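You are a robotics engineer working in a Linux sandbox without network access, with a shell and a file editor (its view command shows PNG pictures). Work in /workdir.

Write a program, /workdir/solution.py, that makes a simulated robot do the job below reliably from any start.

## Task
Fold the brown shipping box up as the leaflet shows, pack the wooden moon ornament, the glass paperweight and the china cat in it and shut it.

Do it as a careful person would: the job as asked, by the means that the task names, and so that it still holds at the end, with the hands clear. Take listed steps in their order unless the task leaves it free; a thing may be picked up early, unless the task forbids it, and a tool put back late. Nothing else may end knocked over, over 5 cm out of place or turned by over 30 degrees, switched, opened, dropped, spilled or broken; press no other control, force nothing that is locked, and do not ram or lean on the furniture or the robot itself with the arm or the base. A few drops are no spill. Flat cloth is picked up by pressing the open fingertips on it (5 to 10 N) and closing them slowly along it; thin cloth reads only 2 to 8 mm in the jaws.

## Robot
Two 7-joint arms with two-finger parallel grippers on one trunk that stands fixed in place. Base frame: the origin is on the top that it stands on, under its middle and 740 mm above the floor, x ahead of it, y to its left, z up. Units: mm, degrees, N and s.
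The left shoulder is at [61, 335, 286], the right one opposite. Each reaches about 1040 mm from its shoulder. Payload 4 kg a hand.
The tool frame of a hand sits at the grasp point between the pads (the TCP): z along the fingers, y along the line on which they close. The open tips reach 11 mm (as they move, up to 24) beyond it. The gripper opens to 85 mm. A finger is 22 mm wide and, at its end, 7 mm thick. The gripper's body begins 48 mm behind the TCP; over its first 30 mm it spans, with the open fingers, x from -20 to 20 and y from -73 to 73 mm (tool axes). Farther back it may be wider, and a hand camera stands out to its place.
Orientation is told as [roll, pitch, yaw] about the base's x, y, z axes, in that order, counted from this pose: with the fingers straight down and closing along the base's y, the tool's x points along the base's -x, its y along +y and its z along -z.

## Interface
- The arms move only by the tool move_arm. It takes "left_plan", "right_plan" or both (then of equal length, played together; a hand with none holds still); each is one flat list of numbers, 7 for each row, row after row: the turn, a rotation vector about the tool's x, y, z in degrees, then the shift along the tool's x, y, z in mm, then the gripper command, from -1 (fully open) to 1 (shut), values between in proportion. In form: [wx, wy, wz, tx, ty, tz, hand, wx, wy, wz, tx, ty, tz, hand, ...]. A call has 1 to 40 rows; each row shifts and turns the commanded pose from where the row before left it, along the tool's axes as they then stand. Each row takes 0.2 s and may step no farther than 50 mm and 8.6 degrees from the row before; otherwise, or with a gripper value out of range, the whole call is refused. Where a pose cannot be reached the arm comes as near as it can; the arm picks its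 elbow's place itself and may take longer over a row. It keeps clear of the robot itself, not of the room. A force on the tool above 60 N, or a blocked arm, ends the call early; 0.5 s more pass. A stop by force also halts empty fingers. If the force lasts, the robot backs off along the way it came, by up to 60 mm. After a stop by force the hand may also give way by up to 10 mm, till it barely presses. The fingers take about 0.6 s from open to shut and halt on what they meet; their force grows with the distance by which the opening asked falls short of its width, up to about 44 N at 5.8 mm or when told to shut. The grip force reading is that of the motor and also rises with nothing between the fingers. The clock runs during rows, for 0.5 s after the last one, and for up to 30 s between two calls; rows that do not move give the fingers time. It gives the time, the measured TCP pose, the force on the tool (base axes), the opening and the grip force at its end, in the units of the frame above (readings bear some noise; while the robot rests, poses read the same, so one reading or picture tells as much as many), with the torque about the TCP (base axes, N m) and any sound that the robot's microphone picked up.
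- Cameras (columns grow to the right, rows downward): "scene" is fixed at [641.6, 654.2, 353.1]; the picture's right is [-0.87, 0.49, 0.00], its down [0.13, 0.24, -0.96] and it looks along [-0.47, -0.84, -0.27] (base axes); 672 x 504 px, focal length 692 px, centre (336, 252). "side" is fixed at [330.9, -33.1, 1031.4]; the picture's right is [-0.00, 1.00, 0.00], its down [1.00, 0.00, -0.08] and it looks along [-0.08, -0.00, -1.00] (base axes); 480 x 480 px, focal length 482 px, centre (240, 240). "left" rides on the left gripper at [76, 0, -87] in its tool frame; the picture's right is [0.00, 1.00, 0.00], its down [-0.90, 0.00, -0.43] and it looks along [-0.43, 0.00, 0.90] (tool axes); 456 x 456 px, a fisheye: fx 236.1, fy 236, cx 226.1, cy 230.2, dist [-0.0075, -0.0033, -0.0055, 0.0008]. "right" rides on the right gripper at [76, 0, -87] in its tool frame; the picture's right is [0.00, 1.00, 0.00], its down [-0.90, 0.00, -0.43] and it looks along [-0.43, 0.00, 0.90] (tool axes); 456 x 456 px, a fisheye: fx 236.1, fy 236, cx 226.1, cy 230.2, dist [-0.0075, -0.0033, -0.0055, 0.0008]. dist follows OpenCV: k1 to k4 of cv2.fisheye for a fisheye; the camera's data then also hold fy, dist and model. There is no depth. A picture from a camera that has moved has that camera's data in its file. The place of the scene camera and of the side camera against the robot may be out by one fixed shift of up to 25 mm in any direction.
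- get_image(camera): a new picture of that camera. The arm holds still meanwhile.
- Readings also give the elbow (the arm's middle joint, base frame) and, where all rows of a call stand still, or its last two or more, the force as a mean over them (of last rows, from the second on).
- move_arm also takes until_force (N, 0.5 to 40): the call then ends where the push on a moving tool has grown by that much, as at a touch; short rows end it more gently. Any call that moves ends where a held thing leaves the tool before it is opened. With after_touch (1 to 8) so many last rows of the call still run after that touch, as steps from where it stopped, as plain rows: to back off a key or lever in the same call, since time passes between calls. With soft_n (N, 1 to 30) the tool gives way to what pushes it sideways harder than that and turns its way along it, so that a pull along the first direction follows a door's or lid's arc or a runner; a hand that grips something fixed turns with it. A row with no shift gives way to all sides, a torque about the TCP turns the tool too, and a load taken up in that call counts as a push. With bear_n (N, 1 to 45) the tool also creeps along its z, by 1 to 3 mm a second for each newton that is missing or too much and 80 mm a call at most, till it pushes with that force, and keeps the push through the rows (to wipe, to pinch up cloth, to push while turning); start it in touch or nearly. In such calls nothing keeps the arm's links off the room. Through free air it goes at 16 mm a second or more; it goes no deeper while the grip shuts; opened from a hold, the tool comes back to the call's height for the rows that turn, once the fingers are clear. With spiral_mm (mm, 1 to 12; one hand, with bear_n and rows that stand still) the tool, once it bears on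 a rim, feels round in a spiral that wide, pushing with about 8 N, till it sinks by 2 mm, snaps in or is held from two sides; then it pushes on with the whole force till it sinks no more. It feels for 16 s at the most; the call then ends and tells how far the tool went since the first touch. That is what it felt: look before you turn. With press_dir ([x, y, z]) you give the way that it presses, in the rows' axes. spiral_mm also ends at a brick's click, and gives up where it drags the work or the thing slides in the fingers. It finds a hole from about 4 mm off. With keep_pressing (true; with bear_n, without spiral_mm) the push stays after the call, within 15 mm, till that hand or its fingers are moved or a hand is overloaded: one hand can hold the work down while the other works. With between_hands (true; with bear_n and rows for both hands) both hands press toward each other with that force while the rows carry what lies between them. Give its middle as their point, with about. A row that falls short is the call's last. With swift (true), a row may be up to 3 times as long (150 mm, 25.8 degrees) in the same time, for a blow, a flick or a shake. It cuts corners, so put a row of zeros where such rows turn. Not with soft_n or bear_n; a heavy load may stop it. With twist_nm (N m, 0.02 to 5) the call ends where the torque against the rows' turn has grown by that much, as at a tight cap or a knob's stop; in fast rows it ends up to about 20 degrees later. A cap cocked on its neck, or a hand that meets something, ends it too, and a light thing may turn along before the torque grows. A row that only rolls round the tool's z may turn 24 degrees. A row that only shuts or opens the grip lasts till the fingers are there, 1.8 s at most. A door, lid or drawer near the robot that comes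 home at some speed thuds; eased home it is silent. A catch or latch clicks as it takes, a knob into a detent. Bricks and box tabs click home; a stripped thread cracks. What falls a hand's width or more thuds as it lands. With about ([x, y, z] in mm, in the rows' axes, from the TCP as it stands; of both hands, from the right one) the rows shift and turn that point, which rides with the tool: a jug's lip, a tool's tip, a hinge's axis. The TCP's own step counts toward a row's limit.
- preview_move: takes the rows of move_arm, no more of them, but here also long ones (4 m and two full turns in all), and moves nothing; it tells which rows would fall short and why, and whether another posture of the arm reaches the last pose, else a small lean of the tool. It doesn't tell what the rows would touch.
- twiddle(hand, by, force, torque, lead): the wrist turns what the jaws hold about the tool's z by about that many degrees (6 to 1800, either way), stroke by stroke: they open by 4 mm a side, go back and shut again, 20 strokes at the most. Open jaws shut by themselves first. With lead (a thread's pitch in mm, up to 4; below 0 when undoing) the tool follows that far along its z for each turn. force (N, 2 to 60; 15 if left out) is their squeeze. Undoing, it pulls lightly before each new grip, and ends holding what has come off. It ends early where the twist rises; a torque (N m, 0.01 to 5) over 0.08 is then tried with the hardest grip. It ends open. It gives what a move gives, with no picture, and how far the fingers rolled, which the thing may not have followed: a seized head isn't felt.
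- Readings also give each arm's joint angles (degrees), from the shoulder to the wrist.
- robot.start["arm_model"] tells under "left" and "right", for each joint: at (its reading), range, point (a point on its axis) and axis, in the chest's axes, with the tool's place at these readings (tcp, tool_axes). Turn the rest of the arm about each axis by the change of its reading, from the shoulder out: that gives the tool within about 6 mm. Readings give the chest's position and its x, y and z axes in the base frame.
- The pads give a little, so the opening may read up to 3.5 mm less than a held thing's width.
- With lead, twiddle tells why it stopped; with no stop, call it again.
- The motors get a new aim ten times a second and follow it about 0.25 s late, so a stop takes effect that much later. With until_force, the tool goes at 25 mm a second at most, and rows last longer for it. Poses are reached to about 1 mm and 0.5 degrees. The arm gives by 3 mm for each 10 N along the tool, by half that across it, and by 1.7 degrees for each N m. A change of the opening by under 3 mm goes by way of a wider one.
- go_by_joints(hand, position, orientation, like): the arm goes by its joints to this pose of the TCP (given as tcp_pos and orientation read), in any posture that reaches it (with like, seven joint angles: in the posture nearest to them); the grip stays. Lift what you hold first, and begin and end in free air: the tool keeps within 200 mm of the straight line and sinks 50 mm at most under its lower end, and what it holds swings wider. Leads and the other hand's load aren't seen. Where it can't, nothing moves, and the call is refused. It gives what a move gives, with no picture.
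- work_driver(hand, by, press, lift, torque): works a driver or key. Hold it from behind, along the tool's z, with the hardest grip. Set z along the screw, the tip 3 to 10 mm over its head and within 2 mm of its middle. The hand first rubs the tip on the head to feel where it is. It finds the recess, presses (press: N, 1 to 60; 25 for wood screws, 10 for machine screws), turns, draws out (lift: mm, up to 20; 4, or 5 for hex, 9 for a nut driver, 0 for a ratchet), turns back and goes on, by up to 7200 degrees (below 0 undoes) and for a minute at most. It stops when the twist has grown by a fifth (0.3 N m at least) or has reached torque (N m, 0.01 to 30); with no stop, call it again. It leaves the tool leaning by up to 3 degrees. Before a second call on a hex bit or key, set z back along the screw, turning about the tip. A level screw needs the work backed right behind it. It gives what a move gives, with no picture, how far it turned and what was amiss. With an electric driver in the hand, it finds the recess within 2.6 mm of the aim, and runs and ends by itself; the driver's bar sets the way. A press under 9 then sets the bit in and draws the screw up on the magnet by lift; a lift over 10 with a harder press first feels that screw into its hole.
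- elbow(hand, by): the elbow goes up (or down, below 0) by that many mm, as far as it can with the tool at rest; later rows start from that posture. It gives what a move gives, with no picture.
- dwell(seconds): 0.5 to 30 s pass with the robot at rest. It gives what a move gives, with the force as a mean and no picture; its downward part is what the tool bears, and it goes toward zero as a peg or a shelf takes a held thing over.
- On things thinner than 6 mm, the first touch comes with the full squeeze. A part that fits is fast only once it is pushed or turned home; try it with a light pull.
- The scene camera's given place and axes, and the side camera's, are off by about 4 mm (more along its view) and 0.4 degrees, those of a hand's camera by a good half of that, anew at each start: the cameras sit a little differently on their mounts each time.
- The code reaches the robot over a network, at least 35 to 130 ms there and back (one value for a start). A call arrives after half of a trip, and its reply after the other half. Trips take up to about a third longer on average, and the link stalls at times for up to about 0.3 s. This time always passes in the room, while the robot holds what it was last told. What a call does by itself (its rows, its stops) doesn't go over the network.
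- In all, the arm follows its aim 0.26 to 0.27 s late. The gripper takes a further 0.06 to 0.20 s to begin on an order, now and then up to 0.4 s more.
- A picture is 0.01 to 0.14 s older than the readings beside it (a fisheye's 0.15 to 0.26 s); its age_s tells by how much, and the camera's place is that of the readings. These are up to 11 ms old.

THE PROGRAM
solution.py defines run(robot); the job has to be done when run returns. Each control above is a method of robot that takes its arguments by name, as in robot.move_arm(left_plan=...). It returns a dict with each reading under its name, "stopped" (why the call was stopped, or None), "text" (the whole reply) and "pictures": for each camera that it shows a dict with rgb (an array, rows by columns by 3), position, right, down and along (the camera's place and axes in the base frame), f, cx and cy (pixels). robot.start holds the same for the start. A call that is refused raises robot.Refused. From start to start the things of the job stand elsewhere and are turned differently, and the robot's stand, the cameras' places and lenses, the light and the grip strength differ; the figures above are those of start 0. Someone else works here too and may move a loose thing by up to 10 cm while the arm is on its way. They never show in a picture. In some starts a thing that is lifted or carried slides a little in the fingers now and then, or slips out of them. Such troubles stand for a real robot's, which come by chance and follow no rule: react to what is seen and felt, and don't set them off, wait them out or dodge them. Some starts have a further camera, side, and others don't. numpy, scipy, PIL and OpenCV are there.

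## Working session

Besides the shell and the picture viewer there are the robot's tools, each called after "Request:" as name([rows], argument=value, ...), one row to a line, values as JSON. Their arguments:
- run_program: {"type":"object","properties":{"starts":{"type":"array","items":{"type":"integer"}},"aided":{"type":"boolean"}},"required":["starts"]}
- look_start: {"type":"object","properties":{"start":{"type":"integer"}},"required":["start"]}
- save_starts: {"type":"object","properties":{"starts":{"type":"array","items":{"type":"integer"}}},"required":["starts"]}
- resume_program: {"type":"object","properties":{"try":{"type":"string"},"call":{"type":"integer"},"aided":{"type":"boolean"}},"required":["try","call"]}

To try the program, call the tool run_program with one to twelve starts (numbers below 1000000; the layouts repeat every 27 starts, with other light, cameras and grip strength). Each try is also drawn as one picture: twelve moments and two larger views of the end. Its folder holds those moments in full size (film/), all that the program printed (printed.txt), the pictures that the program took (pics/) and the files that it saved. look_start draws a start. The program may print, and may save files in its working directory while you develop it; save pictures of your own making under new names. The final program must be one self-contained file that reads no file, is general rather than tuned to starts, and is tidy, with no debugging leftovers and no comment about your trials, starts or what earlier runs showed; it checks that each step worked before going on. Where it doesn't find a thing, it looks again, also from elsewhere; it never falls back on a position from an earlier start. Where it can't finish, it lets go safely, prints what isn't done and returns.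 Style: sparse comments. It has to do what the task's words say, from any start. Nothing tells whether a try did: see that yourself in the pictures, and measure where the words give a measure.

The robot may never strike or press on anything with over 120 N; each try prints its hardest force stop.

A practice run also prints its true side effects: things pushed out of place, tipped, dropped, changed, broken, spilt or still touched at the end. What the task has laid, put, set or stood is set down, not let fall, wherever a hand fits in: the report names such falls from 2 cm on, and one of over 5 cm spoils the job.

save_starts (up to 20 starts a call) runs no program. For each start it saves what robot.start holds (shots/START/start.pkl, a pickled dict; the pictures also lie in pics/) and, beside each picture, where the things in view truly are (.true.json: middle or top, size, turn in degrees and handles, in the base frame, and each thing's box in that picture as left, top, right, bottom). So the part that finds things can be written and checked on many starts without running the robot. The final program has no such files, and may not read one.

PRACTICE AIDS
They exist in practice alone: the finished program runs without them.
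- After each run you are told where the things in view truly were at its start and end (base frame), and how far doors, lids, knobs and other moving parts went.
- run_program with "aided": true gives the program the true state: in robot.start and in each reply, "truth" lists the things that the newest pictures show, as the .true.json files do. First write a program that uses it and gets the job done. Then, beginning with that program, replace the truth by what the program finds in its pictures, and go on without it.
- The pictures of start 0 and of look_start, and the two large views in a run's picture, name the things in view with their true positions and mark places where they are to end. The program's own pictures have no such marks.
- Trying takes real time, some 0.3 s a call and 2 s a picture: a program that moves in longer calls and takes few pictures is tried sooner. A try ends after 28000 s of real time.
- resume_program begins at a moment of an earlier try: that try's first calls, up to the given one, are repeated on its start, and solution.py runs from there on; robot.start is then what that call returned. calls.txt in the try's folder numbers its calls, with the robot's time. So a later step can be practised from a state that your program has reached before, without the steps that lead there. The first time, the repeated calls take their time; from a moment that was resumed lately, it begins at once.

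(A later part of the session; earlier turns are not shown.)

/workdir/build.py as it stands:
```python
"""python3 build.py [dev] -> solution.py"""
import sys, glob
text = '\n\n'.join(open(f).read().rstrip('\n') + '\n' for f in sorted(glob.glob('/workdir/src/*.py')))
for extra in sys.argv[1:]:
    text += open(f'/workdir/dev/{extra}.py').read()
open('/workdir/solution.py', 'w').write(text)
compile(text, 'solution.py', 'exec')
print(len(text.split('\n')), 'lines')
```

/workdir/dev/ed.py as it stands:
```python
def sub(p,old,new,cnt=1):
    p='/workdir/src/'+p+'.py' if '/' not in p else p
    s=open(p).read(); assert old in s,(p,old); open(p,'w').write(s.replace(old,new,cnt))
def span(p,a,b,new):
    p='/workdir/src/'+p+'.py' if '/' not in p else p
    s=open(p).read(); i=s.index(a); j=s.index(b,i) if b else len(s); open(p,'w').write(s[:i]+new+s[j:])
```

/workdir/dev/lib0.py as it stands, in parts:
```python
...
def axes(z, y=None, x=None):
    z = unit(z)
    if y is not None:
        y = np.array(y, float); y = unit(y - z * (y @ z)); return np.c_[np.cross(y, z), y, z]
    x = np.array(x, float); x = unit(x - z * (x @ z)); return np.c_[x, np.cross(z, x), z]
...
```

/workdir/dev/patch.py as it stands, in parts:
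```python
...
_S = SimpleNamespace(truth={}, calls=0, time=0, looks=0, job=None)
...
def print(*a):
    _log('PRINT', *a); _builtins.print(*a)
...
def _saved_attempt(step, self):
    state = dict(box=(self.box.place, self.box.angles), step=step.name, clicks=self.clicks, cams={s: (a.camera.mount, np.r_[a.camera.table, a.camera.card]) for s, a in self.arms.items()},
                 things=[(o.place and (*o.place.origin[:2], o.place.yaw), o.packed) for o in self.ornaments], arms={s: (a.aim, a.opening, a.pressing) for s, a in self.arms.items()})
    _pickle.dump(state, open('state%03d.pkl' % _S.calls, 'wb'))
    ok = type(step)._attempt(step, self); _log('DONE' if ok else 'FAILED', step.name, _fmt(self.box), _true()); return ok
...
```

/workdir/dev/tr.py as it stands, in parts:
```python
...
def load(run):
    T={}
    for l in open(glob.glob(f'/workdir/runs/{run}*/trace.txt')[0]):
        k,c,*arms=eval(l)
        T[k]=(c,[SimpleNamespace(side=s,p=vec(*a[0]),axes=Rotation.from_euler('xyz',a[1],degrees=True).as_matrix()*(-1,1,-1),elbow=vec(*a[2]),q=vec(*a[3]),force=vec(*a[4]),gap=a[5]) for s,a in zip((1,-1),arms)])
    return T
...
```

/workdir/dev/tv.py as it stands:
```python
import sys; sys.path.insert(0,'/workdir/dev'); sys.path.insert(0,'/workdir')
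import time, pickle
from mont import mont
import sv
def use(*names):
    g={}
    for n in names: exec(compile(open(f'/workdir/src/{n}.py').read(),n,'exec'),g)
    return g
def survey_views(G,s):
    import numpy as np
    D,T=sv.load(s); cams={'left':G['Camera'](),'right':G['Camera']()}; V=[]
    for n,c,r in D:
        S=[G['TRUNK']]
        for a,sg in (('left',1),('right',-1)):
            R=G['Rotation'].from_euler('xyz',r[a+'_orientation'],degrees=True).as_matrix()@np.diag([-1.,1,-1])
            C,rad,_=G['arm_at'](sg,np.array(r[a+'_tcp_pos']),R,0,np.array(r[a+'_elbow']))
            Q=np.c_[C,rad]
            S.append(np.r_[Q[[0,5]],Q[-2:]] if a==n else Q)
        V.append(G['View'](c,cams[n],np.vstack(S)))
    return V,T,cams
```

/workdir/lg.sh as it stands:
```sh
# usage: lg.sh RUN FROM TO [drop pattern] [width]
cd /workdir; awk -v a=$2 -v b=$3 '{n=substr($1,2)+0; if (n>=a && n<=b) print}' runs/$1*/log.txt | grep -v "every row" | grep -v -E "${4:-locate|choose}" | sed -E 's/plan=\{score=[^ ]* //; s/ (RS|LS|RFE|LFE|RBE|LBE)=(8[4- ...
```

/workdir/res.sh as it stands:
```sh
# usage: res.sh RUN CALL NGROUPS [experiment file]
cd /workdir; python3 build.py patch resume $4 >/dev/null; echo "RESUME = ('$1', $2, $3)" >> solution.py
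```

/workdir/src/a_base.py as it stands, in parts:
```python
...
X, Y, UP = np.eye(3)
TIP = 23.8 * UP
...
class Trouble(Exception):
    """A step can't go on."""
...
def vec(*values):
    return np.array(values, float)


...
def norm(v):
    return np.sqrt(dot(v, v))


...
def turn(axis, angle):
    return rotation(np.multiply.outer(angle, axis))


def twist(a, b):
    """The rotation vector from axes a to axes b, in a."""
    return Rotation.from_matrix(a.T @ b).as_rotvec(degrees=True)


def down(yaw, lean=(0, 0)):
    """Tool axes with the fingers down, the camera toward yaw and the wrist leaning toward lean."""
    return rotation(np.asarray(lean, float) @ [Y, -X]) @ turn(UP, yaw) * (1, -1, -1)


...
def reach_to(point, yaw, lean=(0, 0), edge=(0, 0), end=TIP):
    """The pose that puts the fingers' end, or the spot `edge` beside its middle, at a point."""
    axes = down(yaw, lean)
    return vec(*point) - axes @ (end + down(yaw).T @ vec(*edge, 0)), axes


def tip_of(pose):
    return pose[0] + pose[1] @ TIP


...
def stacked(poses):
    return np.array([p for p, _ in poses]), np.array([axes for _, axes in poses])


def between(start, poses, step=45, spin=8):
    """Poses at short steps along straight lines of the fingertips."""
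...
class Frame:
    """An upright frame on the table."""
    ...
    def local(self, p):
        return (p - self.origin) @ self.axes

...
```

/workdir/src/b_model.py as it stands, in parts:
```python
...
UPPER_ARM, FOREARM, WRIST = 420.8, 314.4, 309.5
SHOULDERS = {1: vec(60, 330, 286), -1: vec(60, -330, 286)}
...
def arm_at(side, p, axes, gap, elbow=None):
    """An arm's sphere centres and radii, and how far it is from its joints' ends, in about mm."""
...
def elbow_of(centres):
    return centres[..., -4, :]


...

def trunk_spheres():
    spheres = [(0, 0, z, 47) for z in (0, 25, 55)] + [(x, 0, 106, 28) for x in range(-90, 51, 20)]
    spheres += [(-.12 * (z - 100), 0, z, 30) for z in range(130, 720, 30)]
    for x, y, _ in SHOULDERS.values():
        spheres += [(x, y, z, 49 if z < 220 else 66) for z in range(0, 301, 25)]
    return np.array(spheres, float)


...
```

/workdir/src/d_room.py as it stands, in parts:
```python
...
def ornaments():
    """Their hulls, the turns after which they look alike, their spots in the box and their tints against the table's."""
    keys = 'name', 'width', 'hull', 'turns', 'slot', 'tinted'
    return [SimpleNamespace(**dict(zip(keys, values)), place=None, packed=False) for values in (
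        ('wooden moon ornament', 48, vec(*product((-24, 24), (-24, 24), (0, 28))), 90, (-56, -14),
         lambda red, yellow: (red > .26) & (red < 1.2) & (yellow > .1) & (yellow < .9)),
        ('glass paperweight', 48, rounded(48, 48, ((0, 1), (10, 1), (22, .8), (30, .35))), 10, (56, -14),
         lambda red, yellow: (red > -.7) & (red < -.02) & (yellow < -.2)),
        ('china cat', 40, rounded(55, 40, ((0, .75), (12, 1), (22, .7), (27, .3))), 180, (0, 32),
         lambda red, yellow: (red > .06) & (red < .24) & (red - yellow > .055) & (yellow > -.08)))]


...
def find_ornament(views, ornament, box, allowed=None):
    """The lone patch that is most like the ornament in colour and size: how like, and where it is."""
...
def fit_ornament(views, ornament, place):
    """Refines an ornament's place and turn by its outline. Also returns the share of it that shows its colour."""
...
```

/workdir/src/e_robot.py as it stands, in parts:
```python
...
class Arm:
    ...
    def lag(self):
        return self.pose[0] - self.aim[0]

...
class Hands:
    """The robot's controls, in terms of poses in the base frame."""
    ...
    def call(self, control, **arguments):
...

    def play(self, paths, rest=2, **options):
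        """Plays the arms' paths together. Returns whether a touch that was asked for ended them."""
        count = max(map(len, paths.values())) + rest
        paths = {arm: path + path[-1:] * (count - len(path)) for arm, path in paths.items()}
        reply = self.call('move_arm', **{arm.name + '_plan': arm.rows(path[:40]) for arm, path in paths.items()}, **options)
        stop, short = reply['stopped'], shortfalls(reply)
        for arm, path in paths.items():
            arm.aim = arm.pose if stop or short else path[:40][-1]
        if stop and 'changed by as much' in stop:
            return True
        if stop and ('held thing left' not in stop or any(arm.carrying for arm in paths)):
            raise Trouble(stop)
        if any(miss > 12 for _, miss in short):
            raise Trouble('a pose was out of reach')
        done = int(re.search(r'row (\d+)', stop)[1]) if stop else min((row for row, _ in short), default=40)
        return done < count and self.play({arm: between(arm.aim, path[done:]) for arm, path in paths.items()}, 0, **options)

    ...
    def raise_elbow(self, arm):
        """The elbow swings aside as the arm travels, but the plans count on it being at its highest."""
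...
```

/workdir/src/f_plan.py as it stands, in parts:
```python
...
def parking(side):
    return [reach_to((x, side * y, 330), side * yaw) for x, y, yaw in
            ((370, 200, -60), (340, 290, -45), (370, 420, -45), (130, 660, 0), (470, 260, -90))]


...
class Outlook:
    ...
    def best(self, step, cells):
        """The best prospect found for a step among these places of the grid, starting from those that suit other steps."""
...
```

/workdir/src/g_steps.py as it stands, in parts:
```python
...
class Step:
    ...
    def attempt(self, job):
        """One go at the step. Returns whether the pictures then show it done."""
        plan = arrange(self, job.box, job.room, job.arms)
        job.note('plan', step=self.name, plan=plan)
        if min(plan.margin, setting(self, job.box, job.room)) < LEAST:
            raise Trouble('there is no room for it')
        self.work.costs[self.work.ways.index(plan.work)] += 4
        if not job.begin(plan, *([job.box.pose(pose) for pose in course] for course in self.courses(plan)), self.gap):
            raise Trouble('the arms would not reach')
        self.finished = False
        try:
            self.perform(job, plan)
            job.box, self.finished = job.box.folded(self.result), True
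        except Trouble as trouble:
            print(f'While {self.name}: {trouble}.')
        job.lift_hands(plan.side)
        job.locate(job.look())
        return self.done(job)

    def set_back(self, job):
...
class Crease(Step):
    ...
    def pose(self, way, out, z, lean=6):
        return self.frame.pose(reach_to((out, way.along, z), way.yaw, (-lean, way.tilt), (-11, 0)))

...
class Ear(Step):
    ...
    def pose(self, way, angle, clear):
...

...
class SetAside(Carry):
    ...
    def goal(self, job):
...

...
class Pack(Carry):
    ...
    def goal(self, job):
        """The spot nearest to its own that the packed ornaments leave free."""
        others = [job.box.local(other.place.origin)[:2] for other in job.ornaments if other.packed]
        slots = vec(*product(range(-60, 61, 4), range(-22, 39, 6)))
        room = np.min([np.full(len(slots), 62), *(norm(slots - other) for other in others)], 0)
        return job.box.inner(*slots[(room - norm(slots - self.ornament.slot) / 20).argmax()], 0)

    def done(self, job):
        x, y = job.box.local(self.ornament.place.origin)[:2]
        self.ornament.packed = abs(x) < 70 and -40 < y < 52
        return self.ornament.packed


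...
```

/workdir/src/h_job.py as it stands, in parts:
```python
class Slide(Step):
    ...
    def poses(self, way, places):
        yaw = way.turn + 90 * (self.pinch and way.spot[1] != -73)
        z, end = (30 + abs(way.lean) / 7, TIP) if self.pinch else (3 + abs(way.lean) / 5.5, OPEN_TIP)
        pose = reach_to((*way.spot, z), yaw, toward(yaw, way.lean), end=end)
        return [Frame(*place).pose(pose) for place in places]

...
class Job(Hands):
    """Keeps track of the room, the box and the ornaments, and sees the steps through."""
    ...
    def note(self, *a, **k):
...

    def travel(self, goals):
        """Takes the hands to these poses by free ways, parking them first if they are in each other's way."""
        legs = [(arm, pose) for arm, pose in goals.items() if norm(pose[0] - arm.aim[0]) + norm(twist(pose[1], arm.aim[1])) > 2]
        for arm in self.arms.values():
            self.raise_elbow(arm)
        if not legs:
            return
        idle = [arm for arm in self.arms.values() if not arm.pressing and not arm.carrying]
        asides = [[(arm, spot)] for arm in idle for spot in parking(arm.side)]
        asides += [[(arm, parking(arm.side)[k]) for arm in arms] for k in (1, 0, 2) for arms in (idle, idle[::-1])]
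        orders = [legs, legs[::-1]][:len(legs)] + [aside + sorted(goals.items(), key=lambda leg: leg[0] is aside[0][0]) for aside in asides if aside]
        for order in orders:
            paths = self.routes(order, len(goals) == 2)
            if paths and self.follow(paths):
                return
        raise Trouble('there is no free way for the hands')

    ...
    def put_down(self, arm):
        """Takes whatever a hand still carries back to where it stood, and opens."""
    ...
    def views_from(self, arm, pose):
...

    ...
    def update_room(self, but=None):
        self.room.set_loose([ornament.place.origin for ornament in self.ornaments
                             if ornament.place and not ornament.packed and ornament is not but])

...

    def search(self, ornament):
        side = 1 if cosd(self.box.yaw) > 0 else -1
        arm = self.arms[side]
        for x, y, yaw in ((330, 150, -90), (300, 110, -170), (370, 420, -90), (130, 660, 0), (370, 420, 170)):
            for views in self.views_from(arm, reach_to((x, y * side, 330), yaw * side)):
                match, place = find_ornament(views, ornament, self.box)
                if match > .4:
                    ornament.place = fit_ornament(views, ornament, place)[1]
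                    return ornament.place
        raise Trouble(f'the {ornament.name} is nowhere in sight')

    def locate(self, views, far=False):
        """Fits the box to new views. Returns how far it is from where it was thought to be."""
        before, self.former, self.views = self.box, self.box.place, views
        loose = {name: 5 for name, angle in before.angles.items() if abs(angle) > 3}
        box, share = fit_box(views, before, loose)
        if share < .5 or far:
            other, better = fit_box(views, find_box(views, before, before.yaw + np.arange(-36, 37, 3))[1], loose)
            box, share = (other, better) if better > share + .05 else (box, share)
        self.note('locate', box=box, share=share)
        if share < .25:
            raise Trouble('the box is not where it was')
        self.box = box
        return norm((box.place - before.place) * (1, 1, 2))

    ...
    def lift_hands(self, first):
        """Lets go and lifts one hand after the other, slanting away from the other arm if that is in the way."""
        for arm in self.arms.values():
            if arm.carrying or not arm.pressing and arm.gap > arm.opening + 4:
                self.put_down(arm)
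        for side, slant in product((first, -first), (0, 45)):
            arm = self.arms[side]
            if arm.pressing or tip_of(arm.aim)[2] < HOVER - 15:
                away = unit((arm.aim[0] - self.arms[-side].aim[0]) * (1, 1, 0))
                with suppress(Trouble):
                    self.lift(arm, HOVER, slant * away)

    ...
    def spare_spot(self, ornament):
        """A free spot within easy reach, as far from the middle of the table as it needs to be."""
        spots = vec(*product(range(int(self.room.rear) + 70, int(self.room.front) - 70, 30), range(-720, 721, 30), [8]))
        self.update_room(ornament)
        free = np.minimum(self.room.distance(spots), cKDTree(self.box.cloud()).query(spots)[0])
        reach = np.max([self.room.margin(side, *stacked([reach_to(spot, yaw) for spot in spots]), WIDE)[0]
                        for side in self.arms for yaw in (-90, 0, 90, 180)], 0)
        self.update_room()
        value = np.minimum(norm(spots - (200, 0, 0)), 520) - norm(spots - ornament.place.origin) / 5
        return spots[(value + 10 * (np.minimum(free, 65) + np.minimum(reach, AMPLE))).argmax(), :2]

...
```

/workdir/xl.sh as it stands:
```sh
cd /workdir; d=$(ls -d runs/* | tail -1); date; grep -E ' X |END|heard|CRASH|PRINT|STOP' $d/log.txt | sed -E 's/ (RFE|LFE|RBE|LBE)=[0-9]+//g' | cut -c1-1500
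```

```bash
cd /workdir/dev; cat > ik.py <<'E'
from tr import *
import re
def fk(side,q,sg=(1,1,1)):
    R=np.eye(3); p=SHOULDERS[side].astype(float); ax=[]; pts=[]
    spec=[(UP,-side*q[0],0),(Y,q[1],0),(UP,sg[0]*side*q[2],UPPER_ARM),(Y,q[3],0),(UP,sg[1]*side*q[4],FOREARM),(Y,q[5],0),(UP,sg[2]*side*q[6],WRIST)]
    signs=[-side,1,sg[0]*side,1,sg[1]*side,1,sg[2]*side]
    for (a,t,l),s in zip(spec,signs):
        ax.append(R@a*s); pts.append(p); R=R@turn(a,t); p=p+R@UP*l
    return p,R*(-1,-1,1),np.array(ax),np.array(pts)
def follow(side,q,goal,sg,n=20,w=None):
    p0,R0,_,_=fk(side,q,sg); q=q.copy(); dp=goal[0]/n; dr=goal[1]/n
    for _ in range(n):
        p,R,ax,pts=fk(side,q,sg); J=np.vstack([np.cross(ax,p-pts).T,ax.T])
        q+=np.degrees(np.linalg.pinv(J)@np.r_[dp,dr])
    return q
if __name__=='__main__':
    T=load('077_start93'); best=[]
    for sg in product((1,-1),repeat=3):
        e=[norm(fk(a.side,a.q,sg)[0]-a.p)+100*np.abs(fk(a.side,a.q,sg)[1]-a.axes).max() for k in list(T)[::15] for a in T[k][1]]; best.append((np.mean(e),sg))
    print(sorted(best)[:2]); sg=min(best)[1]; rows=[]
    for run in sys.argv[1:]:
        T=load(run); prev=None
        for k,(c,arms) in T.items():
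            if prev and c=='move_arm':
                for a,b in zip(prev,arms):
                    dr=Rotation.from_matrix(b.axes@a.axes.T).as_rotvec()
                    if norm(dr)>.12 and b.p[2]<200 and abs(dr[2])<.1:
                        q=follow(a.side,a.q,(b.p-a.p,dr),sg); rows.append((k,np.degrees(norm(dr)),a.q[5],b.q[5],a.q[2],b.q[2],q[2]))
            prev=arms
    rows=np.array(rows); print(len(rows)); print(rows[np.argsort(-abs(rows[:,5]-rows[:,4]))[:25]]); print(np.corrcoef(rows[:,5]-rows[:,4],rows[:,6]-rows[:,4])[0,1].round(2).item())
E
python3 ik.py 077_start93 077_start91 077_start88 077_start87 077_start85
```

```text
[(np.float64(2.273484128749798), (1, 1, 1)), (np.float64(104.45175757924282), (-1, 1, 1))]
129
[[531.  31.  12.  34.  -7. -46. -48.]
 [498.  24.  48.  28.   8. -12. -13.]
 [232.  30.  56.  40.   3.  20.   2.]
 [498.  25.  40.  49.  -4. -20. -20.]
 [452.  29.  50.  50.  -1. -16.  10.]
 [476.  20.  47.  35.   0.  14.  14.]
 [342.  12.  35.  12.  -6. -19. -19.]
 [770.  14.  45.  46.  -3.  11.  -9.]
 [516.  20.  36.  71.   2. -11. -12.]
 [ 48.  21.  60.  51.  -6.   7.   6.]
 [ 54.  21.  60.  53.  -4.   8.   7.]
 [498.  20.  53.  44.   8.  -4.  -4.]
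 [322.  20.  64.  27.  -3. -16. -15.]
 [300.   8.  23.  46.  10.  -2.  -0.]
 [387.  14.  32.  25.  -5.   6.   6.]
 [302.   8.   1.  25.  -8.   3.   2.]
 [432.  24.  48.  60.  -6.   5.   7.]
 [498.   9.  15.  32.  -7.   3.   3.]
 [298.   9.  30.  21.  -0.  10.  10.]
 [920.  18.  60.  47.  -5. -15. -16.]
 [496.   9.  27.  17.   2.  -8.  -8.]
 [313.  15.  43.  39.   9.  20.   7.]
 [740.  20.  43.  30.   5.  -5.  -5.]
 [ 45.  20.  81.  60.   2.  -8.  -7.]
 [550.  20.  48.  35.   7.  17.   7.]]
0.87
```

```bash
cd /workdir; grep -l "'elbow'\|\.elbow(" dev/*.py runs/*/solution.py 2>/dev/null | head -5; grep -h -B3 -A6 "call('elbow'" $(grep -l "call('elbow'" runs/*/solution.py | tail -1) | head -30; cat src/a_base.py | sed -n 1,145p | grep -E "^def |^class |^[A-Z]" 
```

```text
dev/dump.py
dev/e15.py
dev/e17.py
dev/lib1.py
dev/patch.py
    def raise_elbow(self, arm):
        top = elbow_of(arm_at(arm.side, *arm.pose, 0)[0])
        if norm(top - arm.elbow) > 60 and top[2] - arm.elbow[2] > 6:
            self.call('elbow', hand=arm.name, by=min(200, top[2] - arm.elbow[2] + 10))
            arm.aim = arm.pose

    def look(self, *arms):
        views = []
        for arm in arms or self.arms.values():
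            picture = self.call('get_image', camera=arm.name)['pictures'][arm.name]
Units: mm, degrees, N, s. A pose is (TCP position, tool axes). The box's own frame has its
X, Y, UP = np.eye(3)
TIP = 23.8 * UP
OPEN_TIP = 10.5 * UP
WIDE = 85
class Trouble(Exception):
def vec(*values):
def dot(a, b):
def norm(v):
def unit(v):
def sind(angle):
def cosd(angle):
def wrap(angle):
def bearing(v):
def toward(angle, length=1):
def rotation(vectors):
def turn(axis, angle):
def twist(a, b):
def down(yaw, lean=(0, 0)):
def yaw_and_lean(axes):
def reach_to(point, yaw, lean=(0, 0), edge=(0, 0), end=TIP):
def tip_of(pose):
def shifted(pose, by):
def raised_to(pose, height):
def stacked(poses):
def between(start, poses, step=45, spin=8):
class Frame:
```

```bash
cd /workdir/dev; cat > e.py <<'E'
from ed import *
sub('b_model','''def trunk_spheres():''','''def elbows_along(side, joints, path):
    """Where the elbow gets to along a path, given that the robot turns its joints as little as it can."""
    elbows = []
    for p, axes in path:
        for _ in range(2):
            hinges, points, frame = [], [SHOULDERS[side]], np.eye(3)
            for axis, angle, length in zip((-side * UP, *[Y, side * UP] * 3), joints, (0, 0, UPPER_ARM, 0, FOREARM, 0, WRIST)):
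                hinges.append(frame @ axis)
                frame = frame @ turn(axis, angle)
                points.append(points[-1] + frame[:, 2] * length)
            rates = np.hstack([np.cross(hinges, points[-1] - points[:-1]) / WRIST, hinges]).T
            miss = np.r_[np.degrees(p - points[-1]) / WRIST, axes @ twist(frame * (-1, -1, 1), axes)]
            joints = joints + np.linalg.pinv(rates, .01) @ miss
        elbows.append(points[3])
    return np.array(elbows)


def trunk_spheres():''')
sub('h_job','''    def travel(self, goals):''','''    def play(self, paths, rest=2, **options):
        """Stops on the way to raise an elbow that would otherwise swing against something."""
        for arm, path in paths.items():
            elbows, tops = elbows_along(arm.side, arm.joints, path), elbow_of(arm_at(arm.side, *stacked(path), 0)[0])
            risky = np.flatnonzero(((self.room.from_things(elbows) < 62) & (norm(elbows - tops) > 35))[1:]) + 1
            if len(risky):
                self.note('swing', arm=arm.name, row=risky[0], of=len(path), off=norm(elbows - tops).max())
                if self.play({each: poses[:risky[0]] for each, poses in paths.items()}, 0, **options):
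                    return True
                with suppress(Trouble):
                    self.call('elbow', hand=arm.name, by=100)
                return self.play({each: poses[risky[0]:] or poses[-1:] for each, poses in paths.items()}, rest, **options)
        return super().play(paths, rest, **options)

    def travel(self, goals):''')
E
python3 e.py; cat > x_elbow.py <<'E'

def run(robot):
    job = Job(robot); arm = job.arms[1]; arm.opening = 0
    def show(tag): 
        print(tag, 'off', (arm.elbow - elbow_of(arm_at(1, *arm.pose, 0)[0])).round(), 'q', arm.joints.round(), 'lag', arm.lag.round(1), twist(arm.pose[1], arm.aim[1]).round(1), _S.time)
    for z, lean in ((150, 30), (150, 18), (150, 10), (250, 12)):
        job.travel({arm: reach_to((300, 250, 330), -40)})
        Hands.play(job, {arm: between(arm.aim, [reach_to((280, 220, z), -40, (-lean / 3, -lean / 3))])}); job.raise_elbow(arm); show('start')
        path = between(arm.aim, [reach_to((280, 220, z), -40, (lean * .5, lean * .8))], spin=4)
        print('predicted', (elbows_along(1, arm.joints, path)[-1] - elbow_of(arm_at(1, *path[-1], 0)[0])).round())
        Hands.play(job, {arm: path}); show('swung')
        try: print(job.call('elbow', hand='left', by=100)['text'].split('\n')[0][:150])
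        except Trouble as t: print(t)
        show('raised')
E
cd ..; python3 build.py patch x_elbow
```

```text
2457 lines
```

Request:
run_program(starts=[13], aided=true)

```text
start 13: the program ran to its end; ended at 43 s after 28 calls; force stops 0; side effects: none; picture: runs/078_start13/film.png
truly, at the start (base frame, mm): brown shipping box middle [225.0, -194.0, 2.0], turned -10.0 degrees; wooden moon ornament middle [220.0, 197.0, 14.0], turned -29.0 degrees; brown shipping box inside top [225.0, -193.0, 3.0], turned -10.0 degrees; glass paperweight middle [215.0, 316.0, 16.0], turned 15.0 degrees; china cat middle [309.0, 184.0, 14.0], turned 172.0 degrees; brown shipping box right lid wing middle [368.0, -20.0, 2.0], turned to 0.0 degrees (shut 90.0, open 0.0); brown shipping box right back ear middle [361.0, -117.0, 2.0], turned to 0.0 degrees (shut 90.0, open 0.0); brown shipping box lid middle [257.0, -4.0, 2.0], turned to -0.0 degrees (shut 90.0, open 0.0); brown shipping box back wall middle [241.0, -96.0, 2.0], turned to -0.0 degrees (shut 90.0, open 0.0); brown shipping box right side middle [345.0, -215.0, 2.0], turned to 0.0 degrees (shut 90.0, open 0.0); small dome middle [265.0, 495.0, 26.0], turned 90.0 degrees; brown shipping box lid flap middle [272.0, 85.0, 2.0], turned to 0.0 degrees (shut 90.0, open 0.0); small dome middle [265.0, 570.0, 26.0], turned 90.0 degrees; brown shipping box left lid wing middle [148.0, 18.0, 2.0], turned to 0.0 degrees (shut 90.0, open 0.0); model tree middle [185.0, 420.0, 22.0], turned 90.0 degrees; brown shipping box left back ear middle [122.0, -77.0, 2.0], turned to 0.0 degrees (shut 90.0, open 0.0)
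truly, at the end (base frame, mm): brown shipping box middle [225.0, -194.0, 2.0], turned -10.0 degrees; wooden moon ornament middle [220.0, 197.0, 14.0], turned -29.0 degrees; brown shipping box inside top [225.0, -193.0, 3.0], turned -10.0 degrees; glass paperweight middle [215.0, 316.0, 16.0], turned 15.0 degrees; china cat middle [309.0, 184.0, 14.0], turned 172.0 degrees; brown shipping box lid flap middle [272.0, 85.0, 2.0], turned to 0.0 degrees (shut 90.0, open 0.0); brown shipping box right lid wing middle [368.0, -20.0, 2.0], turned to 0.0 degrees (shut 90.0, open 0.0); brown shipping box right back ear middle [361.0, -117.0, 2.0], turned to 0.0 degrees (shut 90.0, open 0.0); brown shipping box lid middle [257.0, -4.0, 2.0], turned to -0.0 degrees (shut 90.0, open 0.0); model tree middle [185.0, 420.0, 22.0], turned 90.0 degrees; brown shipping box back wall middle [241.0, -96.0, 2.0], turned to -0.0 degrees (shut 90.0, open 0.0); brown shipping box right side middle [345.0, -215.0, 2.0], turned to 0.0 degrees (shut 90.0, open 0.0); wide tower middle [105.0, 420.0, 47.0], turned 90.0 degrees; brown shipping box left lid wing middle [148.0, 18.0, 2.0], turned to 0.0 degrees (shut 90.0, open 0.0); small dome middle [265.0, 495.0, 26.0], turned 90.0 degrees; large dome middle [185.0, 495.0, 30.0], turned 90.0 degrees
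truly, parts that move: brown shipping box right lid wing turns from 90 (shut) to 0 (open) degrees: 0 at the start, 0 to 0 on the way, 0 at the end; brown shipping box right back ear turns from 90 (shut) to 0 (open) degrees: 0 at the start, 0 to 0 on the way, 0 at the end; brown shipping box lid turns from 90 (shut) to 0 (open) degrees: -0 at the start, -0 to -0 on the way, -0 at the end; brown shipping box back wall turns from 90 (shut) to 0 (open) degrees: -0 at the start, -0 to -0 on the way, -0 at the end; brown shipping box right side turns from 90 (shut) to 0 (open) degrees: 0 at the start, 0 to 0 on the way, 0 at the end; brown shipping box lid flap turns from 90 (shut) to 0 (open) degrees: 0 at the start, 0 to 0 on the way, 0 at the end; brown shipping box left lid wing turns from 90 (shut) to 0 (open) degrees: 0 at the start, 0 to 0 on the way, 0 at the end; brown shipping box left back ear turns from 90 (shut) to 0 (open) degrees: 0 at the start, 0 to 0 on the way, 0 at the end
start off [6. 5. 1.] q [ 37.   4. -10. 134.  21.  45. -22.] lag [ 0.3 -0.4 -0.4] [-0.   0.1  0. ] 17.6
predicted [  1. -13.  -0.]
swung off [-3. -9. -2.] q [  2.  16.   8. 127. -28.  60.  65.] lag [ 0.4  0.1 -1.3] [0.  0.  0.1] 20.9
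time_s: 21.7
raised off [-2. -9. -2.] q [  2.  16.   8. 127. -28.  60.  65.] lag [ 0.2  0.  -1.2] [0.  0.  0.1] 21.7
start off [ 2.  6. -0.] q [ 34.   2.  -3. 134.  12.  43.  -7.] lag [0.6 0.1 0.1] [-0.  -0.2  0.1] 27.2
predicted [-2. -8.  0.]
swung off [-1. -3.  2.] q [ 13.   9.   8. 130. -21.  52.  50.] lag [-0.1 -0.5 -0.5] [ 0.2  0.1 -0. ] 29.6
time_s: 30.4
raised off [-1. -3.  2.] q [ 13.   8.   8. 130. -21.  52.  50.] lag [-0.1 -0.5 -0.4] [ 0.2  0.1 -0. ] 30.4
start off [ 5. 10. -4.] q [ 24.   3.  -9. 133.   7.  44.   3.] lag [-0.  -0.7 -1.2] [ 0.3  0.1 -0.3] 34.5
predicted [-1.  2.  0.]
swung off [ 1.  4. -2.] q [ 12.   6.  -2. 131. -12.  48.  34.] lag [ 0.3  0.8 -0.6] [-0.   0.1 -0.1] 36.3
time_s: 37.1
raised off [ 1.  4. -2.] q [ 12.   6.  -2. 131. -12.  48.  34.] lag [ 0.2  0.7 -0.5] [-0.   0.1 -0.1] 37.1
start off [-3. -7.  1.] q [ 21.  -7. -11. 120.   5.  66.   6.] lag [-0.9  0.2 -1.8] [ 0.  -0.  -0.3] 40.6
predicted [-1.  2. -0.]
swung off [3. 6. 1.] q [ 15.  -4.   3. 118. -11.  70.  32.] lag [0.3 0.6 0.3] [-0.1 -0.   0. ] 42.6
time_s: 43.4
raised off [3. 6. 1.] q [ 15.  -4.   3. 118. -11.  70.  32.] lag [0.3 0.6 0.3] [-0.1 -0.   0. ] 43.4
```

```bash
cd /workdir/dev; cat > x_elbow.py <<'E'

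def run(robot):
    job = Job(robot); arm = job.arms[1]; arm.opening = 0
    def show(tag): 
        print(tag, 'off', (arm.elbow - elbow_of(arm_at(1, *arm.pose, 0)[0])).round(), 'q', arm.joints.round(), 'lag', arm.lag.round(1), twist(arm.pose[1], arm.aim[1]).round(1), _S.time)
    job.travel({job.arms[-1]: parking(-1)[1]})
    for k in (1, .55, .35):
        Hands.play(job, {arm: between(arm.aim, [(vec(190, 60, 140), down(-42, (5, 6)))])}); job.raise_elbow(arm)
        Hands.play(job, {arm: between(arm.aim, [(vec(170, 35, 40), down(-42, (5, 6)))])}); show('start')
        path = between(arm.aim, [(vec(170, 35, 40) + k * vec(34, 36, 100), down(-42, (5 + 21 * k, 6 + 24 * k)))], spin=4)
        print('predicted', (elbows_along(1, arm.joints, path)[-1] - elbow_of(arm_at(1, *path[-1], 0)[0])).round())
        Hands.play(job, {arm: path}); show('swung')
        try: job.call('elbow', hand='left', by=100)
        except Trouble as t: print(t)
        show('raised')
E
cd ..; python3 build.py patch x_elbow
```

```text
2458 lines
```

Request:
run_program(starts=[1], aided=true)

```text
start 1: the program crashed; ended at 15 s after 8 calls; force stops 0; side effects: none; picture: runs/079_start1/film.png
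truly, at the start (base frame, mm): brown shipping box middle [178.0, -163.0, 2.0], turned 7.0 degrees; wooden moon ornament middle [281.0, 380.0, 14.0], turned 143.0 degrees; brown shipping box inside top [178.0, -161.0, 3.0], turned 7.0 degrees; glass paperweight middle [90.0, 206.0, 16.0], turned 151.0 degrees; china cat middle [184.0, 238.0, 14.0], turned -65.0 degrees; brown shipping box right back ear middle [286.0, -50.0, 2.0], turned to 0.0 degrees (shut 90.0, open 0.0); brown shipping box right side middle [299.0, -148.0, 2.0], turned to 0.0 degrees (shut 90.0, open 0.0); brown shipping box right lid wing middle [265.0, 45.0, 2.0], turned to 0.0 degrees (shut 90.0, open 0.0); brown shipping box back wall middle [166.0, -65.0, 2.0], turned to -0.0 degrees (shut 90.0, open 0.0); brown shipping box right front ear middle [312.0, -249.0, 2.0], turned to -0.0 degrees (shut 90.0, open 0.0); small dome middle [265.0, 595.0, 26.0], turned 90.0 degrees; brown shipping box lid middle [154.0, 29.0, 2.0], turned to 0.0 degrees (shut 90.0, open 0.0); model tree middle [185.0, 520.0, 22.0], turned 90.0 degrees; brown shipping box lid flap middle [143.0, 117.0, 2.0], turned to 0.0 degrees (shut 90.0, open 0.0); brown shipping box front wall middle [191.0, -262.0, 2.0], turned to -0.0 degrees (shut 90.0, open 0.0); large dome middle [185.0, 595.0, 30.0], turned 90.0 degrees
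truly, at the end (base frame, mm): brown shipping box middle [178.0, -163.0, 2.0], turned 7.0 degrees; wooden moon ornament middle [281.0, 380.0, 14.0], turned 143.0 degrees; brown shipping box inside top [178.0, -161.0, 3.0], turned 7.0 degrees; glass paperweight middle [90.0, 206.0, 16.0], turned 151.0 degrees; china cat middle [184.0, 238.0, 14.0], turned -65.0 degrees; brown shipping box right lid wing middle [265.0, 45.0, 2.0], turned to 0.0 degrees (shut 90.0, open 0.0); brown shipping box lid flap middle [143.0, 117.0, 2.0], turned to 0.0 degrees (shut 90.0, open 0.0); brown shipping box lid middle [154.0, 29.0, 2.0], turned to 0.0 degrees (shut 90.0, open 0.0); brown shipping box right back ear middle [286.0, -50.0, 2.0], turned to 0.0 degrees (shut 90.0, open 0.0); brown shipping box right front ear middle [312.0, -249.0, 2.0], turned to -0.0 degrees (shut 90.0, open 0.0); model tree middle [185.0, 520.0, 22.0], turned 90.0 degrees; brown shipping box inner wall middle [197.0, -313.0, 2.0], turned to 0.0 degrees (shut 90.0, open 0.0); brown shipping box wall top middle [194.0, -287.0, 2.0], turned to -0.0 degrees (shut 90.0, open 0.0); brown shipping box right side middle [299.0, -148.0, 2.0], turned to 0.0 degrees (shut 90.0, open 0.0); brown shipping box front wall middle [191.0, -262.0, 2.0], turned to -0.0 degrees (shut 90.0, open 0.0); brown shipping box back wall middle [166.0, -65.0, 2.0], turned to -0.0 degrees (shut 90.0, open 0.0)
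truly, parts that move: brown shipping box right back ear turns from 90 (shut) to 0 (open) degrees: 0 at the start, 0 to 0 on the way, 0 at the end; brown shipping box right side turns from 90 (shut) to 0 (open) degrees: 0 at the start, 0 to 0 on the way, 0 at the end; brown shipping box right lid wing turns from 90 (shut) to 0 (open) degrees: 0 at the start, 0 to 0 on the way, 0 at the end; brown shipping box back wall turns from 90 (shut) to 0 (open) degrees: -0 at the start, -0 to -0 on the way, -0 at the end; brown shipping box right front ear turns from 90 (shut) to 0 (open) degrees: -0 at the start, -0 to -0 on the way, -0 at the end; brown shipping box lid turns from 90 (shut) to 0 (open) degrees: 0 at the start, 0 to 0 on the way, 0 at the end; brown shipping box lid flap turns from 90 (shut) to 0 (open) degrees: 0 at the start, 0 to 0 on the way, 0 at the end; brown shipping box front wall turns from 90 (shut) to 0 (open) degrees: -0 at the start, -0 to -0 on the way, -0 at the end
Traceback (most recent call last):
  File "solution.py", line 2450, in run
    Hands.play(job, {arm: between(arm.aim, [(vec(190, 60, 140), down(-42, (5, 6)))])}); job.raise_elbow(arm)
    ~~~~~~~~~~^^^^^^^^^^^^^^^^^^^^^^^^^^^^^^^^^^^^^^^^^^^^^^^^^^^^^^^^^^^^^^^^^^^^^^^^
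  File "solution.py", line 792, in play
    raise Trouble('a pose was out of reach')
<run_path>.Trouble: a pose was out of reach
```

```bash
cd /workdir; cat dev/resume.py; ls runs/077_start93/state5*; cd dev; sed -i 's/vec(190, 60, 140), down(-42, (5, 6))/vec(190, 20, 90), down(-42, (12, 12))/' x_elbow.py
```

```text
# ---- resuming (development only) ----
import glob as _glob
def _restore(robot, name, call):
    folder = _glob.glob(f'/workdir/runs/{name}*')[0]
    state = _pickle.load(open(f'{folder}/state{call:03d}.pkl', 'rb')); saved = _pickle.load(open(f'{folder}/room.pkl', 'rb'))
    _pickle.dump(saved, open('room.pkl', 'wb'))
    _take(robot.start); _S.calls = call
    job = Job(robot); job.box = Box(*state['box'][0], state['box'][1]); job.clicks = state['clicks']
    job.room.things, job.room.front, job.room.rear = saved['things'].astype(np.float32) * 2 - saved['off'], saved['front'], saved['rear']
    for s, a in job.arms.items():
        a.camera.mount, t = state['cams'][s]; a.camera.table, a.camera.card = t[:2], [*t, .125][2]; a.aim, a.opening, a.pressing = state['arms'][s]
    for o, (place, packed) in zip(job.ornaments, state['things']): o.place, o.packed = place and Frame(*place), packed
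    job.update_room()
    groups = all_steps(job.ornaments)
    while not any(s.name == state['step'] for s in groups[0]): groups.pop(0)
    groups[0] = [s for s in groups[0] if s.name == state['step'] or not all(job.box.angles[n] > .6 * v for n, v in s.result.items() if v > 0)]
    return job, groups
def run(robot):
    job, groups = _restore(robot, *RESUME[:2])
    try:
        if 'experiment' in globals(): experiment(job, groups)
        else: job.work_through(groups[:RESUME[2]])
    except Trouble as t: print('TROUBLE', t)
    except Exception: _log('CRASH', _tb.format_exc()); raise
    _log('END', _true(), 'cpu', round(_time.process_time()))
runs/077_start93/state516.pkl
runs/077_start93/state535.pkl
runs/077_start93/state588.pkl
```

```bash
cd /workdir/dev; cat > e.py <<'E'
from ed import *
sub('h_job',"arm.gap > arm.opening + 4:","arm.gap > 1.1 * arm.opening + 1:")
sub('h_job',"(30 + abs(way.lean) / 7, TIP)","(33 + abs(way.lean) / 7, TIP)")
sub('g_steps',"""            print(f'While {self.name}: {trouble}.')
            job.put_down(arm)
""","""            print(f'While {self.name}: {trouble}.')
            if arm.carrying and arm.gap < 25:
                self.ornament.place = Frame(*tip_of(arm.pose)[:2], 0)
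            job.put_down(arm)
""")
sub('g_steps',"others = [job.box.local(other.place.origin)[:2] for other in job.ornaments if other.packed]",
 "others = [other.packed_at for other in job.ornaments if other.packed_at]")
sub('g_steps',"""        self.ornament.packed = abs(x) < 70 and -40 < y < 52
        return self.ornament.packed
""","""        if abs(x) < 70 and -40 < y < 52:
            self.ornament.packed_at = x, y
        return bool(self.ornament.packed_at)
""")
sub('d_room',"packed=False","packed_at=None")
sub('h_job',"not ornament.packed and","not ornament.packed_at and")
span('h_job',"    def search(self, ornament):","    def locate(",'''    def search(self, ornament):
        for (x, y, yaw), side in product(((330, 150, -90), (300, 110, -170), (370, 420, -90), (130, 660, 0), (370, 420, 170)), self.arms):
            for views in self.views_from(self.arms[side], reach_to((x, y * side, 330), yaw * side)):
                match, place = find_ornament(views, ornament, self.box)
                if match > .4:
                    ornament.place = fit_ornament(views, ornament, place)[1]
                    return ornament.place
        raise Trouble(f'the {ornament.name} is nowhere in sight')

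''')
sub('h_job',"""        self.update_room(ornament)
        free =""","""        place = ornament.place or self.search(ornament)
        self.update_room(ornament)
        free =""")
sub('h_job',"norm(spots - ornament.place.origin) / 5","norm(spots - place.origin) / 5")
sub('/workdir/dev/patch.py',"o.packed)","o.packed_at)")
sub('/workdir/dev/resume.py',"o.place, o.packed = place and Frame(*place), packed","o.place, o.packed_at = place and Frame(*place), packed or None")
E
python3 e.py; grep -n "\.packed\b" *.py ../src/*.py | grep -v packed_at | cut -c1-100 | head; cd ..; bash res.sh 077_start93 516 2; bash lg.sh 077_start87 290 520 "choose|options|locate" 200 | grep -E "lock|roll|rim" | sed -E 's/TRUE \[[^F]*/TRUE /; s/ (RFE|LFE|RBE|LBE)=[0-9]+//g' | sed -n 8,75p
```

```text
e.py:11:sub('g_steps',"others = [job.box.local(other.place.origin)[:2] for other in job.ornaments if
e.py:13:sub('g_steps',"""        self.ornament.packed = abs(x) < 70 and -40 < y < 52
e.py:14:        return self.ornament.packed
#331 575s roll at=(-36,28) force=(1,4,23) TRUE FE=102 FW=83 WT=73 IW=44]
#333 580s roll at=(-30,55) force=(-0,-0,0) TRUE FW=52 WT=49 IW=25]
#338 584s DONE rolling the front over [264 284 170.3 RS=74 FW=50 WT=53 IW=24] TRUE FW=51 WT=49 IW=24]
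#338 584s plan step=locking the front margin=20.0 side=1 work={x=0 yaw=180 tilt=-12} help={spot=(0,58) yaw=0 lean=(14,14)}} 
#351 608s roll at=(-86,34) force=(-0,-2,-1) gap=42.5 TRUE FE=106 FW=90 WT=43 IW=23]
#353 612s roll at=(-62,50) force=(0,-1,2) gap=44.0 TRUE FE=106 FW=90 WT=46 IW=23]
#354 614s roll at=(-38,47) force=(0,-7,2) gap=44.9 TRUE FE=109 FW=91 WT=51 IW=24]
#355 616s roll at=(-39,35) force=(1,-4,7) gap=45.9 TRUE FE=111 FW=91 WT=62 IW=30]
#356 617s roll at=(-43,18) force=(1,0,6) gap=45.8 TRUE FW=88 WT=90 IW=38]
#358 620s roll at=(-49,5) force=(-0,3,4) gap=48.1 TRUE FW=88 WT=97 IW=50]
#359 621s roll at=(-53,4) force=(2,12,11) gap=46.0 TRUE FW=89 WT=98 IW=60]
#360 623s roll at=(-57,4) force=(2,12,12) gap=46.0 TRUE FW=89 WT=98 IW=60]
#361 624s roll at=(-68,6) force=(1,14,10) gap=45.7 TRUE FW=89 WT=97 IW=61]
#362 625s roll at=(-68,6) force=(1,12,9) gap=45.7 TRUE FW=89 WT=97 IW=61]
#363 627s roll at=(-68,11) force=(-0,9,1) gap=44.5 TRUE FW=89 WT=97 IW=61]
#366 631s PRINT While locking the front: the inner wall would not come to the front.
#371 636s FAILED locking the front [266 285 170.7 RS=72 FW=48 WT=59 IW=44] TRUE FW=51 WT=57 IW=34]
#371 636s plan step=locking the front margin=20.0 side=1 work={x=15 yaw=180 tilt=-12} help={spot=(0,58) yaw=0 lean=(14,14)}} 
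#383 659s roll at=(-86,34) force=(0,-3,-2) gap=42.2 TRUE FE=111 FW=88 WT=48 IW=30 BW=1]
#385 663s roll at=(-62,50) force=(0,-5,2) gap=44.7 TRUE FE=113 FW=91 WT=48 IW=28 LID=-1]
#386 665s roll at=(-38,47) force=(2,-10,4) gap=46.8 TRUE FE=114 FW=91 WT=52 IW=27 LID=-1]
#387 666s roll at=(-39,35) force=(2,-10,7) gap=48.1 TRUE FE=116 FW=91 WT=54 IW=29 LID=-1]
#388 668s roll at=(-43,18) force=(2,-3,14) gap=49.7 TRUE FE=116 FW=89 WT=61 IW=35]
#390 671s roll at=(-49,5) force=(2,-1,5) gap=48.5 TRUE FE=99 FW=82 WT=74 IW=40 LID=-1]
#391 672s roll at=(-53,4) force=(3,-1,7) gap=44.7 TRUE FE=97 FW=82 WT=75 IW=40 LID=-1]
#392 678s roll at=(-57,4) force=(3,-1,7) gap=44.7 TRUE FE=97 FW=82 WT=75 IW=40 LID=-1]
#393 680s roll at=(-68,6) force=(2,-1,6) gap=44.7 TRUE FE=95 FW=81 WT=76 IW=40 LID=-1]
#394 681s roll at=(-68,6) force=(2,-1,6) gap=44.7 TRUE FE=95 FW=81 WT=77 IW=40 LID=-1]
#395 683s roll at=(-68,11) force=(1,-1,3) gap=36.7 TRUE FE=95 FW=86 WT=73 IW=40 LID=-1]
#397 691s PRINT While locking the front: the inner wall would not come to the front.
#402 695s FAILED locking the front [266 287 170.7 RS=73 FW=49 WT=58 IW=43] TRUE FW=52 WT=56 IW=33]
#402 695s plan step=locking the front margin=20.0 side=1 work={x=0 yaw=180 tilt=-12} help={spot=(0,58) yaw=0 lean=(14,14)}} 
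#413 717s roll at=(-86,34) force=(-1,-2,-0) gap=42.2 TRUE FE=113 FW=90 WT=48 IW=30]
#415 721s roll at=(-62,50) force=(0,-2,2) gap=43.2 TRUE FE=110 FW=89 WT=49 IW=29]
#416 722s roll at=(-38,47) force=(-0,-2,3) gap=44.5 TRUE FE=112 FW=90 WT=49 IW=29]
#417 724s roll at=(-39,35) force=(1,-1,5) gap=45.3 TRUE FE=113 FW=89 WT=58 IW=34]
#418 726s roll at=(-43,18) force=(1,-0,8) gap=48.0 TRUE FE=109 FW=85 WT=63 IW=36]
#419 728s roll at=(-49,5) force=(2,-1,7) gap=48.0 TRUE FE=99 FW=80 WT=72 IW=41]
#420 729s roll at=(-53,4) force=(2,-2,9) gap=45.0 TRUE FE=100 FW=82 WT=73 IW=41]
#421 735s roll at=(-57,4) force=(1,-2,8) gap=45.4 TRUE FE=99 FW=82 WT=73 IW=41]
#422 737s roll at=(-68,6) force=(0,-1,7) gap=41.7 TRUE FE=99 FW=82 WT=74 IW=40]
#423 738s roll at=(-68,6) force=(-0,-2,6) gap=41.1 TRUE FE=99 FW=83 WT=74 IW=40]
#424 740s roll at=(-68,11) force=(0,-1,3) gap=37.4 TRUE FE=96 FW=83 WT=72 IW=40]
#426 748s PRINT While locking the front: the inner wall would not come to the front.
#431 752s FAILED locking the front [269 290 170.7 RS=71 FW=49 WT=55 IW=38] TRUE FW=52 WT=56 IW=33]
#431 752s plan step=locking the front margin=20.0 side=1 work={x=15 yaw=180 tilt=-12} help={spot=(0,58) yaw=0 lean=(14,14)}} 
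#442 774s roll at=(-86,34) force=(-1,-2,-1) gap=42.4 TRUE FE=113 FW=90 WT=47 IW=30]
#444 778s roll at=(-62,50) force=(-0,-2,2) gap=43.1 TRUE FE=108 FW=88 WT=49 IW=29]
#445 780s roll at=(-38,47) force=(1,-3,3) gap=44.7 TRUE FE=112 FW=90 WT=49 IW=29]
#446 781s roll at=(-39,35) force=(1,-1,5) gap=45.8 TRUE FE=113 FW=89 WT=59 IW=35]
#448 784s roll at=(-43,18) force=(2,3,5) gap=45.9 TRUE FW=87 WT=87 IW=49]
#449 785s roll at=(-49,5) force=(2,8,6) gap=47.7 TRUE FW=89 WT=96 IW=62]
#450 786s roll at=(-53,4) force=(2,11,6) gap=46.5 TRUE FW=89 WT=96 IW=63]
#451 792s roll at=(-57,4) force=(3,8,6) gap=46.5 TRUE FW=89 WT=96 IW=63]
#452 794s roll at=(-68,6) force=(1,11,3) gap=46.5 TRUE FW=89 WT=96 IW=63]
#453 795s roll at=(-68,6) force=(1,10,3) gap=46.5 TRUE FW=89 WT=96 IW=63]
#454 797s roll at=(-68,11) force=(-2,9,2) gap=44.1 TRUE FW=89 WT=96 IW=63]
#456 801s PRINT While locking the front: the inner wall would not come to the front.
#461 806s FAILED locking the front [268 294 170.8 RS=73 FW=49 WT=57 IW=42] TRUE FW=52 WT=57 IW=36]
#461 806s plan step=locking the front margin=14.9 side=1 work={x=-15 yaw=180 tilt=-12} help={spot=(0,58) yaw=0 lean=(14,14)}} 
#472 828s roll at=(-86,34) force=(-0,-3,-1) gap=42.6 TRUE FE=114 FW=89 WT=47 IW=32]
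#474 832s roll at=(-62,50) force=(0,-2,2) gap=43.4 TRUE FE=111 FW=90 WT=48 IW=31]
#475 834s roll at=(-38,47) force=(0,-4,2) gap=44.3 TRUE FE=113 FW=91 WT=50 IW=31]
#476 835s roll at=(-39,35) force=(1,-2,7) gap=45.6 TRUE FE=116 FW=90 WT=58 IW=37]
#478 837s roll at=(-43,18) force=(-0,0,4) gap=44.4 TRUE FW=87 WT=87 IW=54]
#479 839s roll at=(-49,5) force=(-0,2,1) gap=42.4 TRUE FW=88 WT=91 IW=59]
#480 840s roll at=(-53,4) force=(-0,3,0) gap=36.8 TRUE FW=88 WT=92 IW=62]
#481 841s roll at=(-57,4) force=(1,3,-0) gap=28.5 TRUE FW=89 WT=93 IW=66]
```

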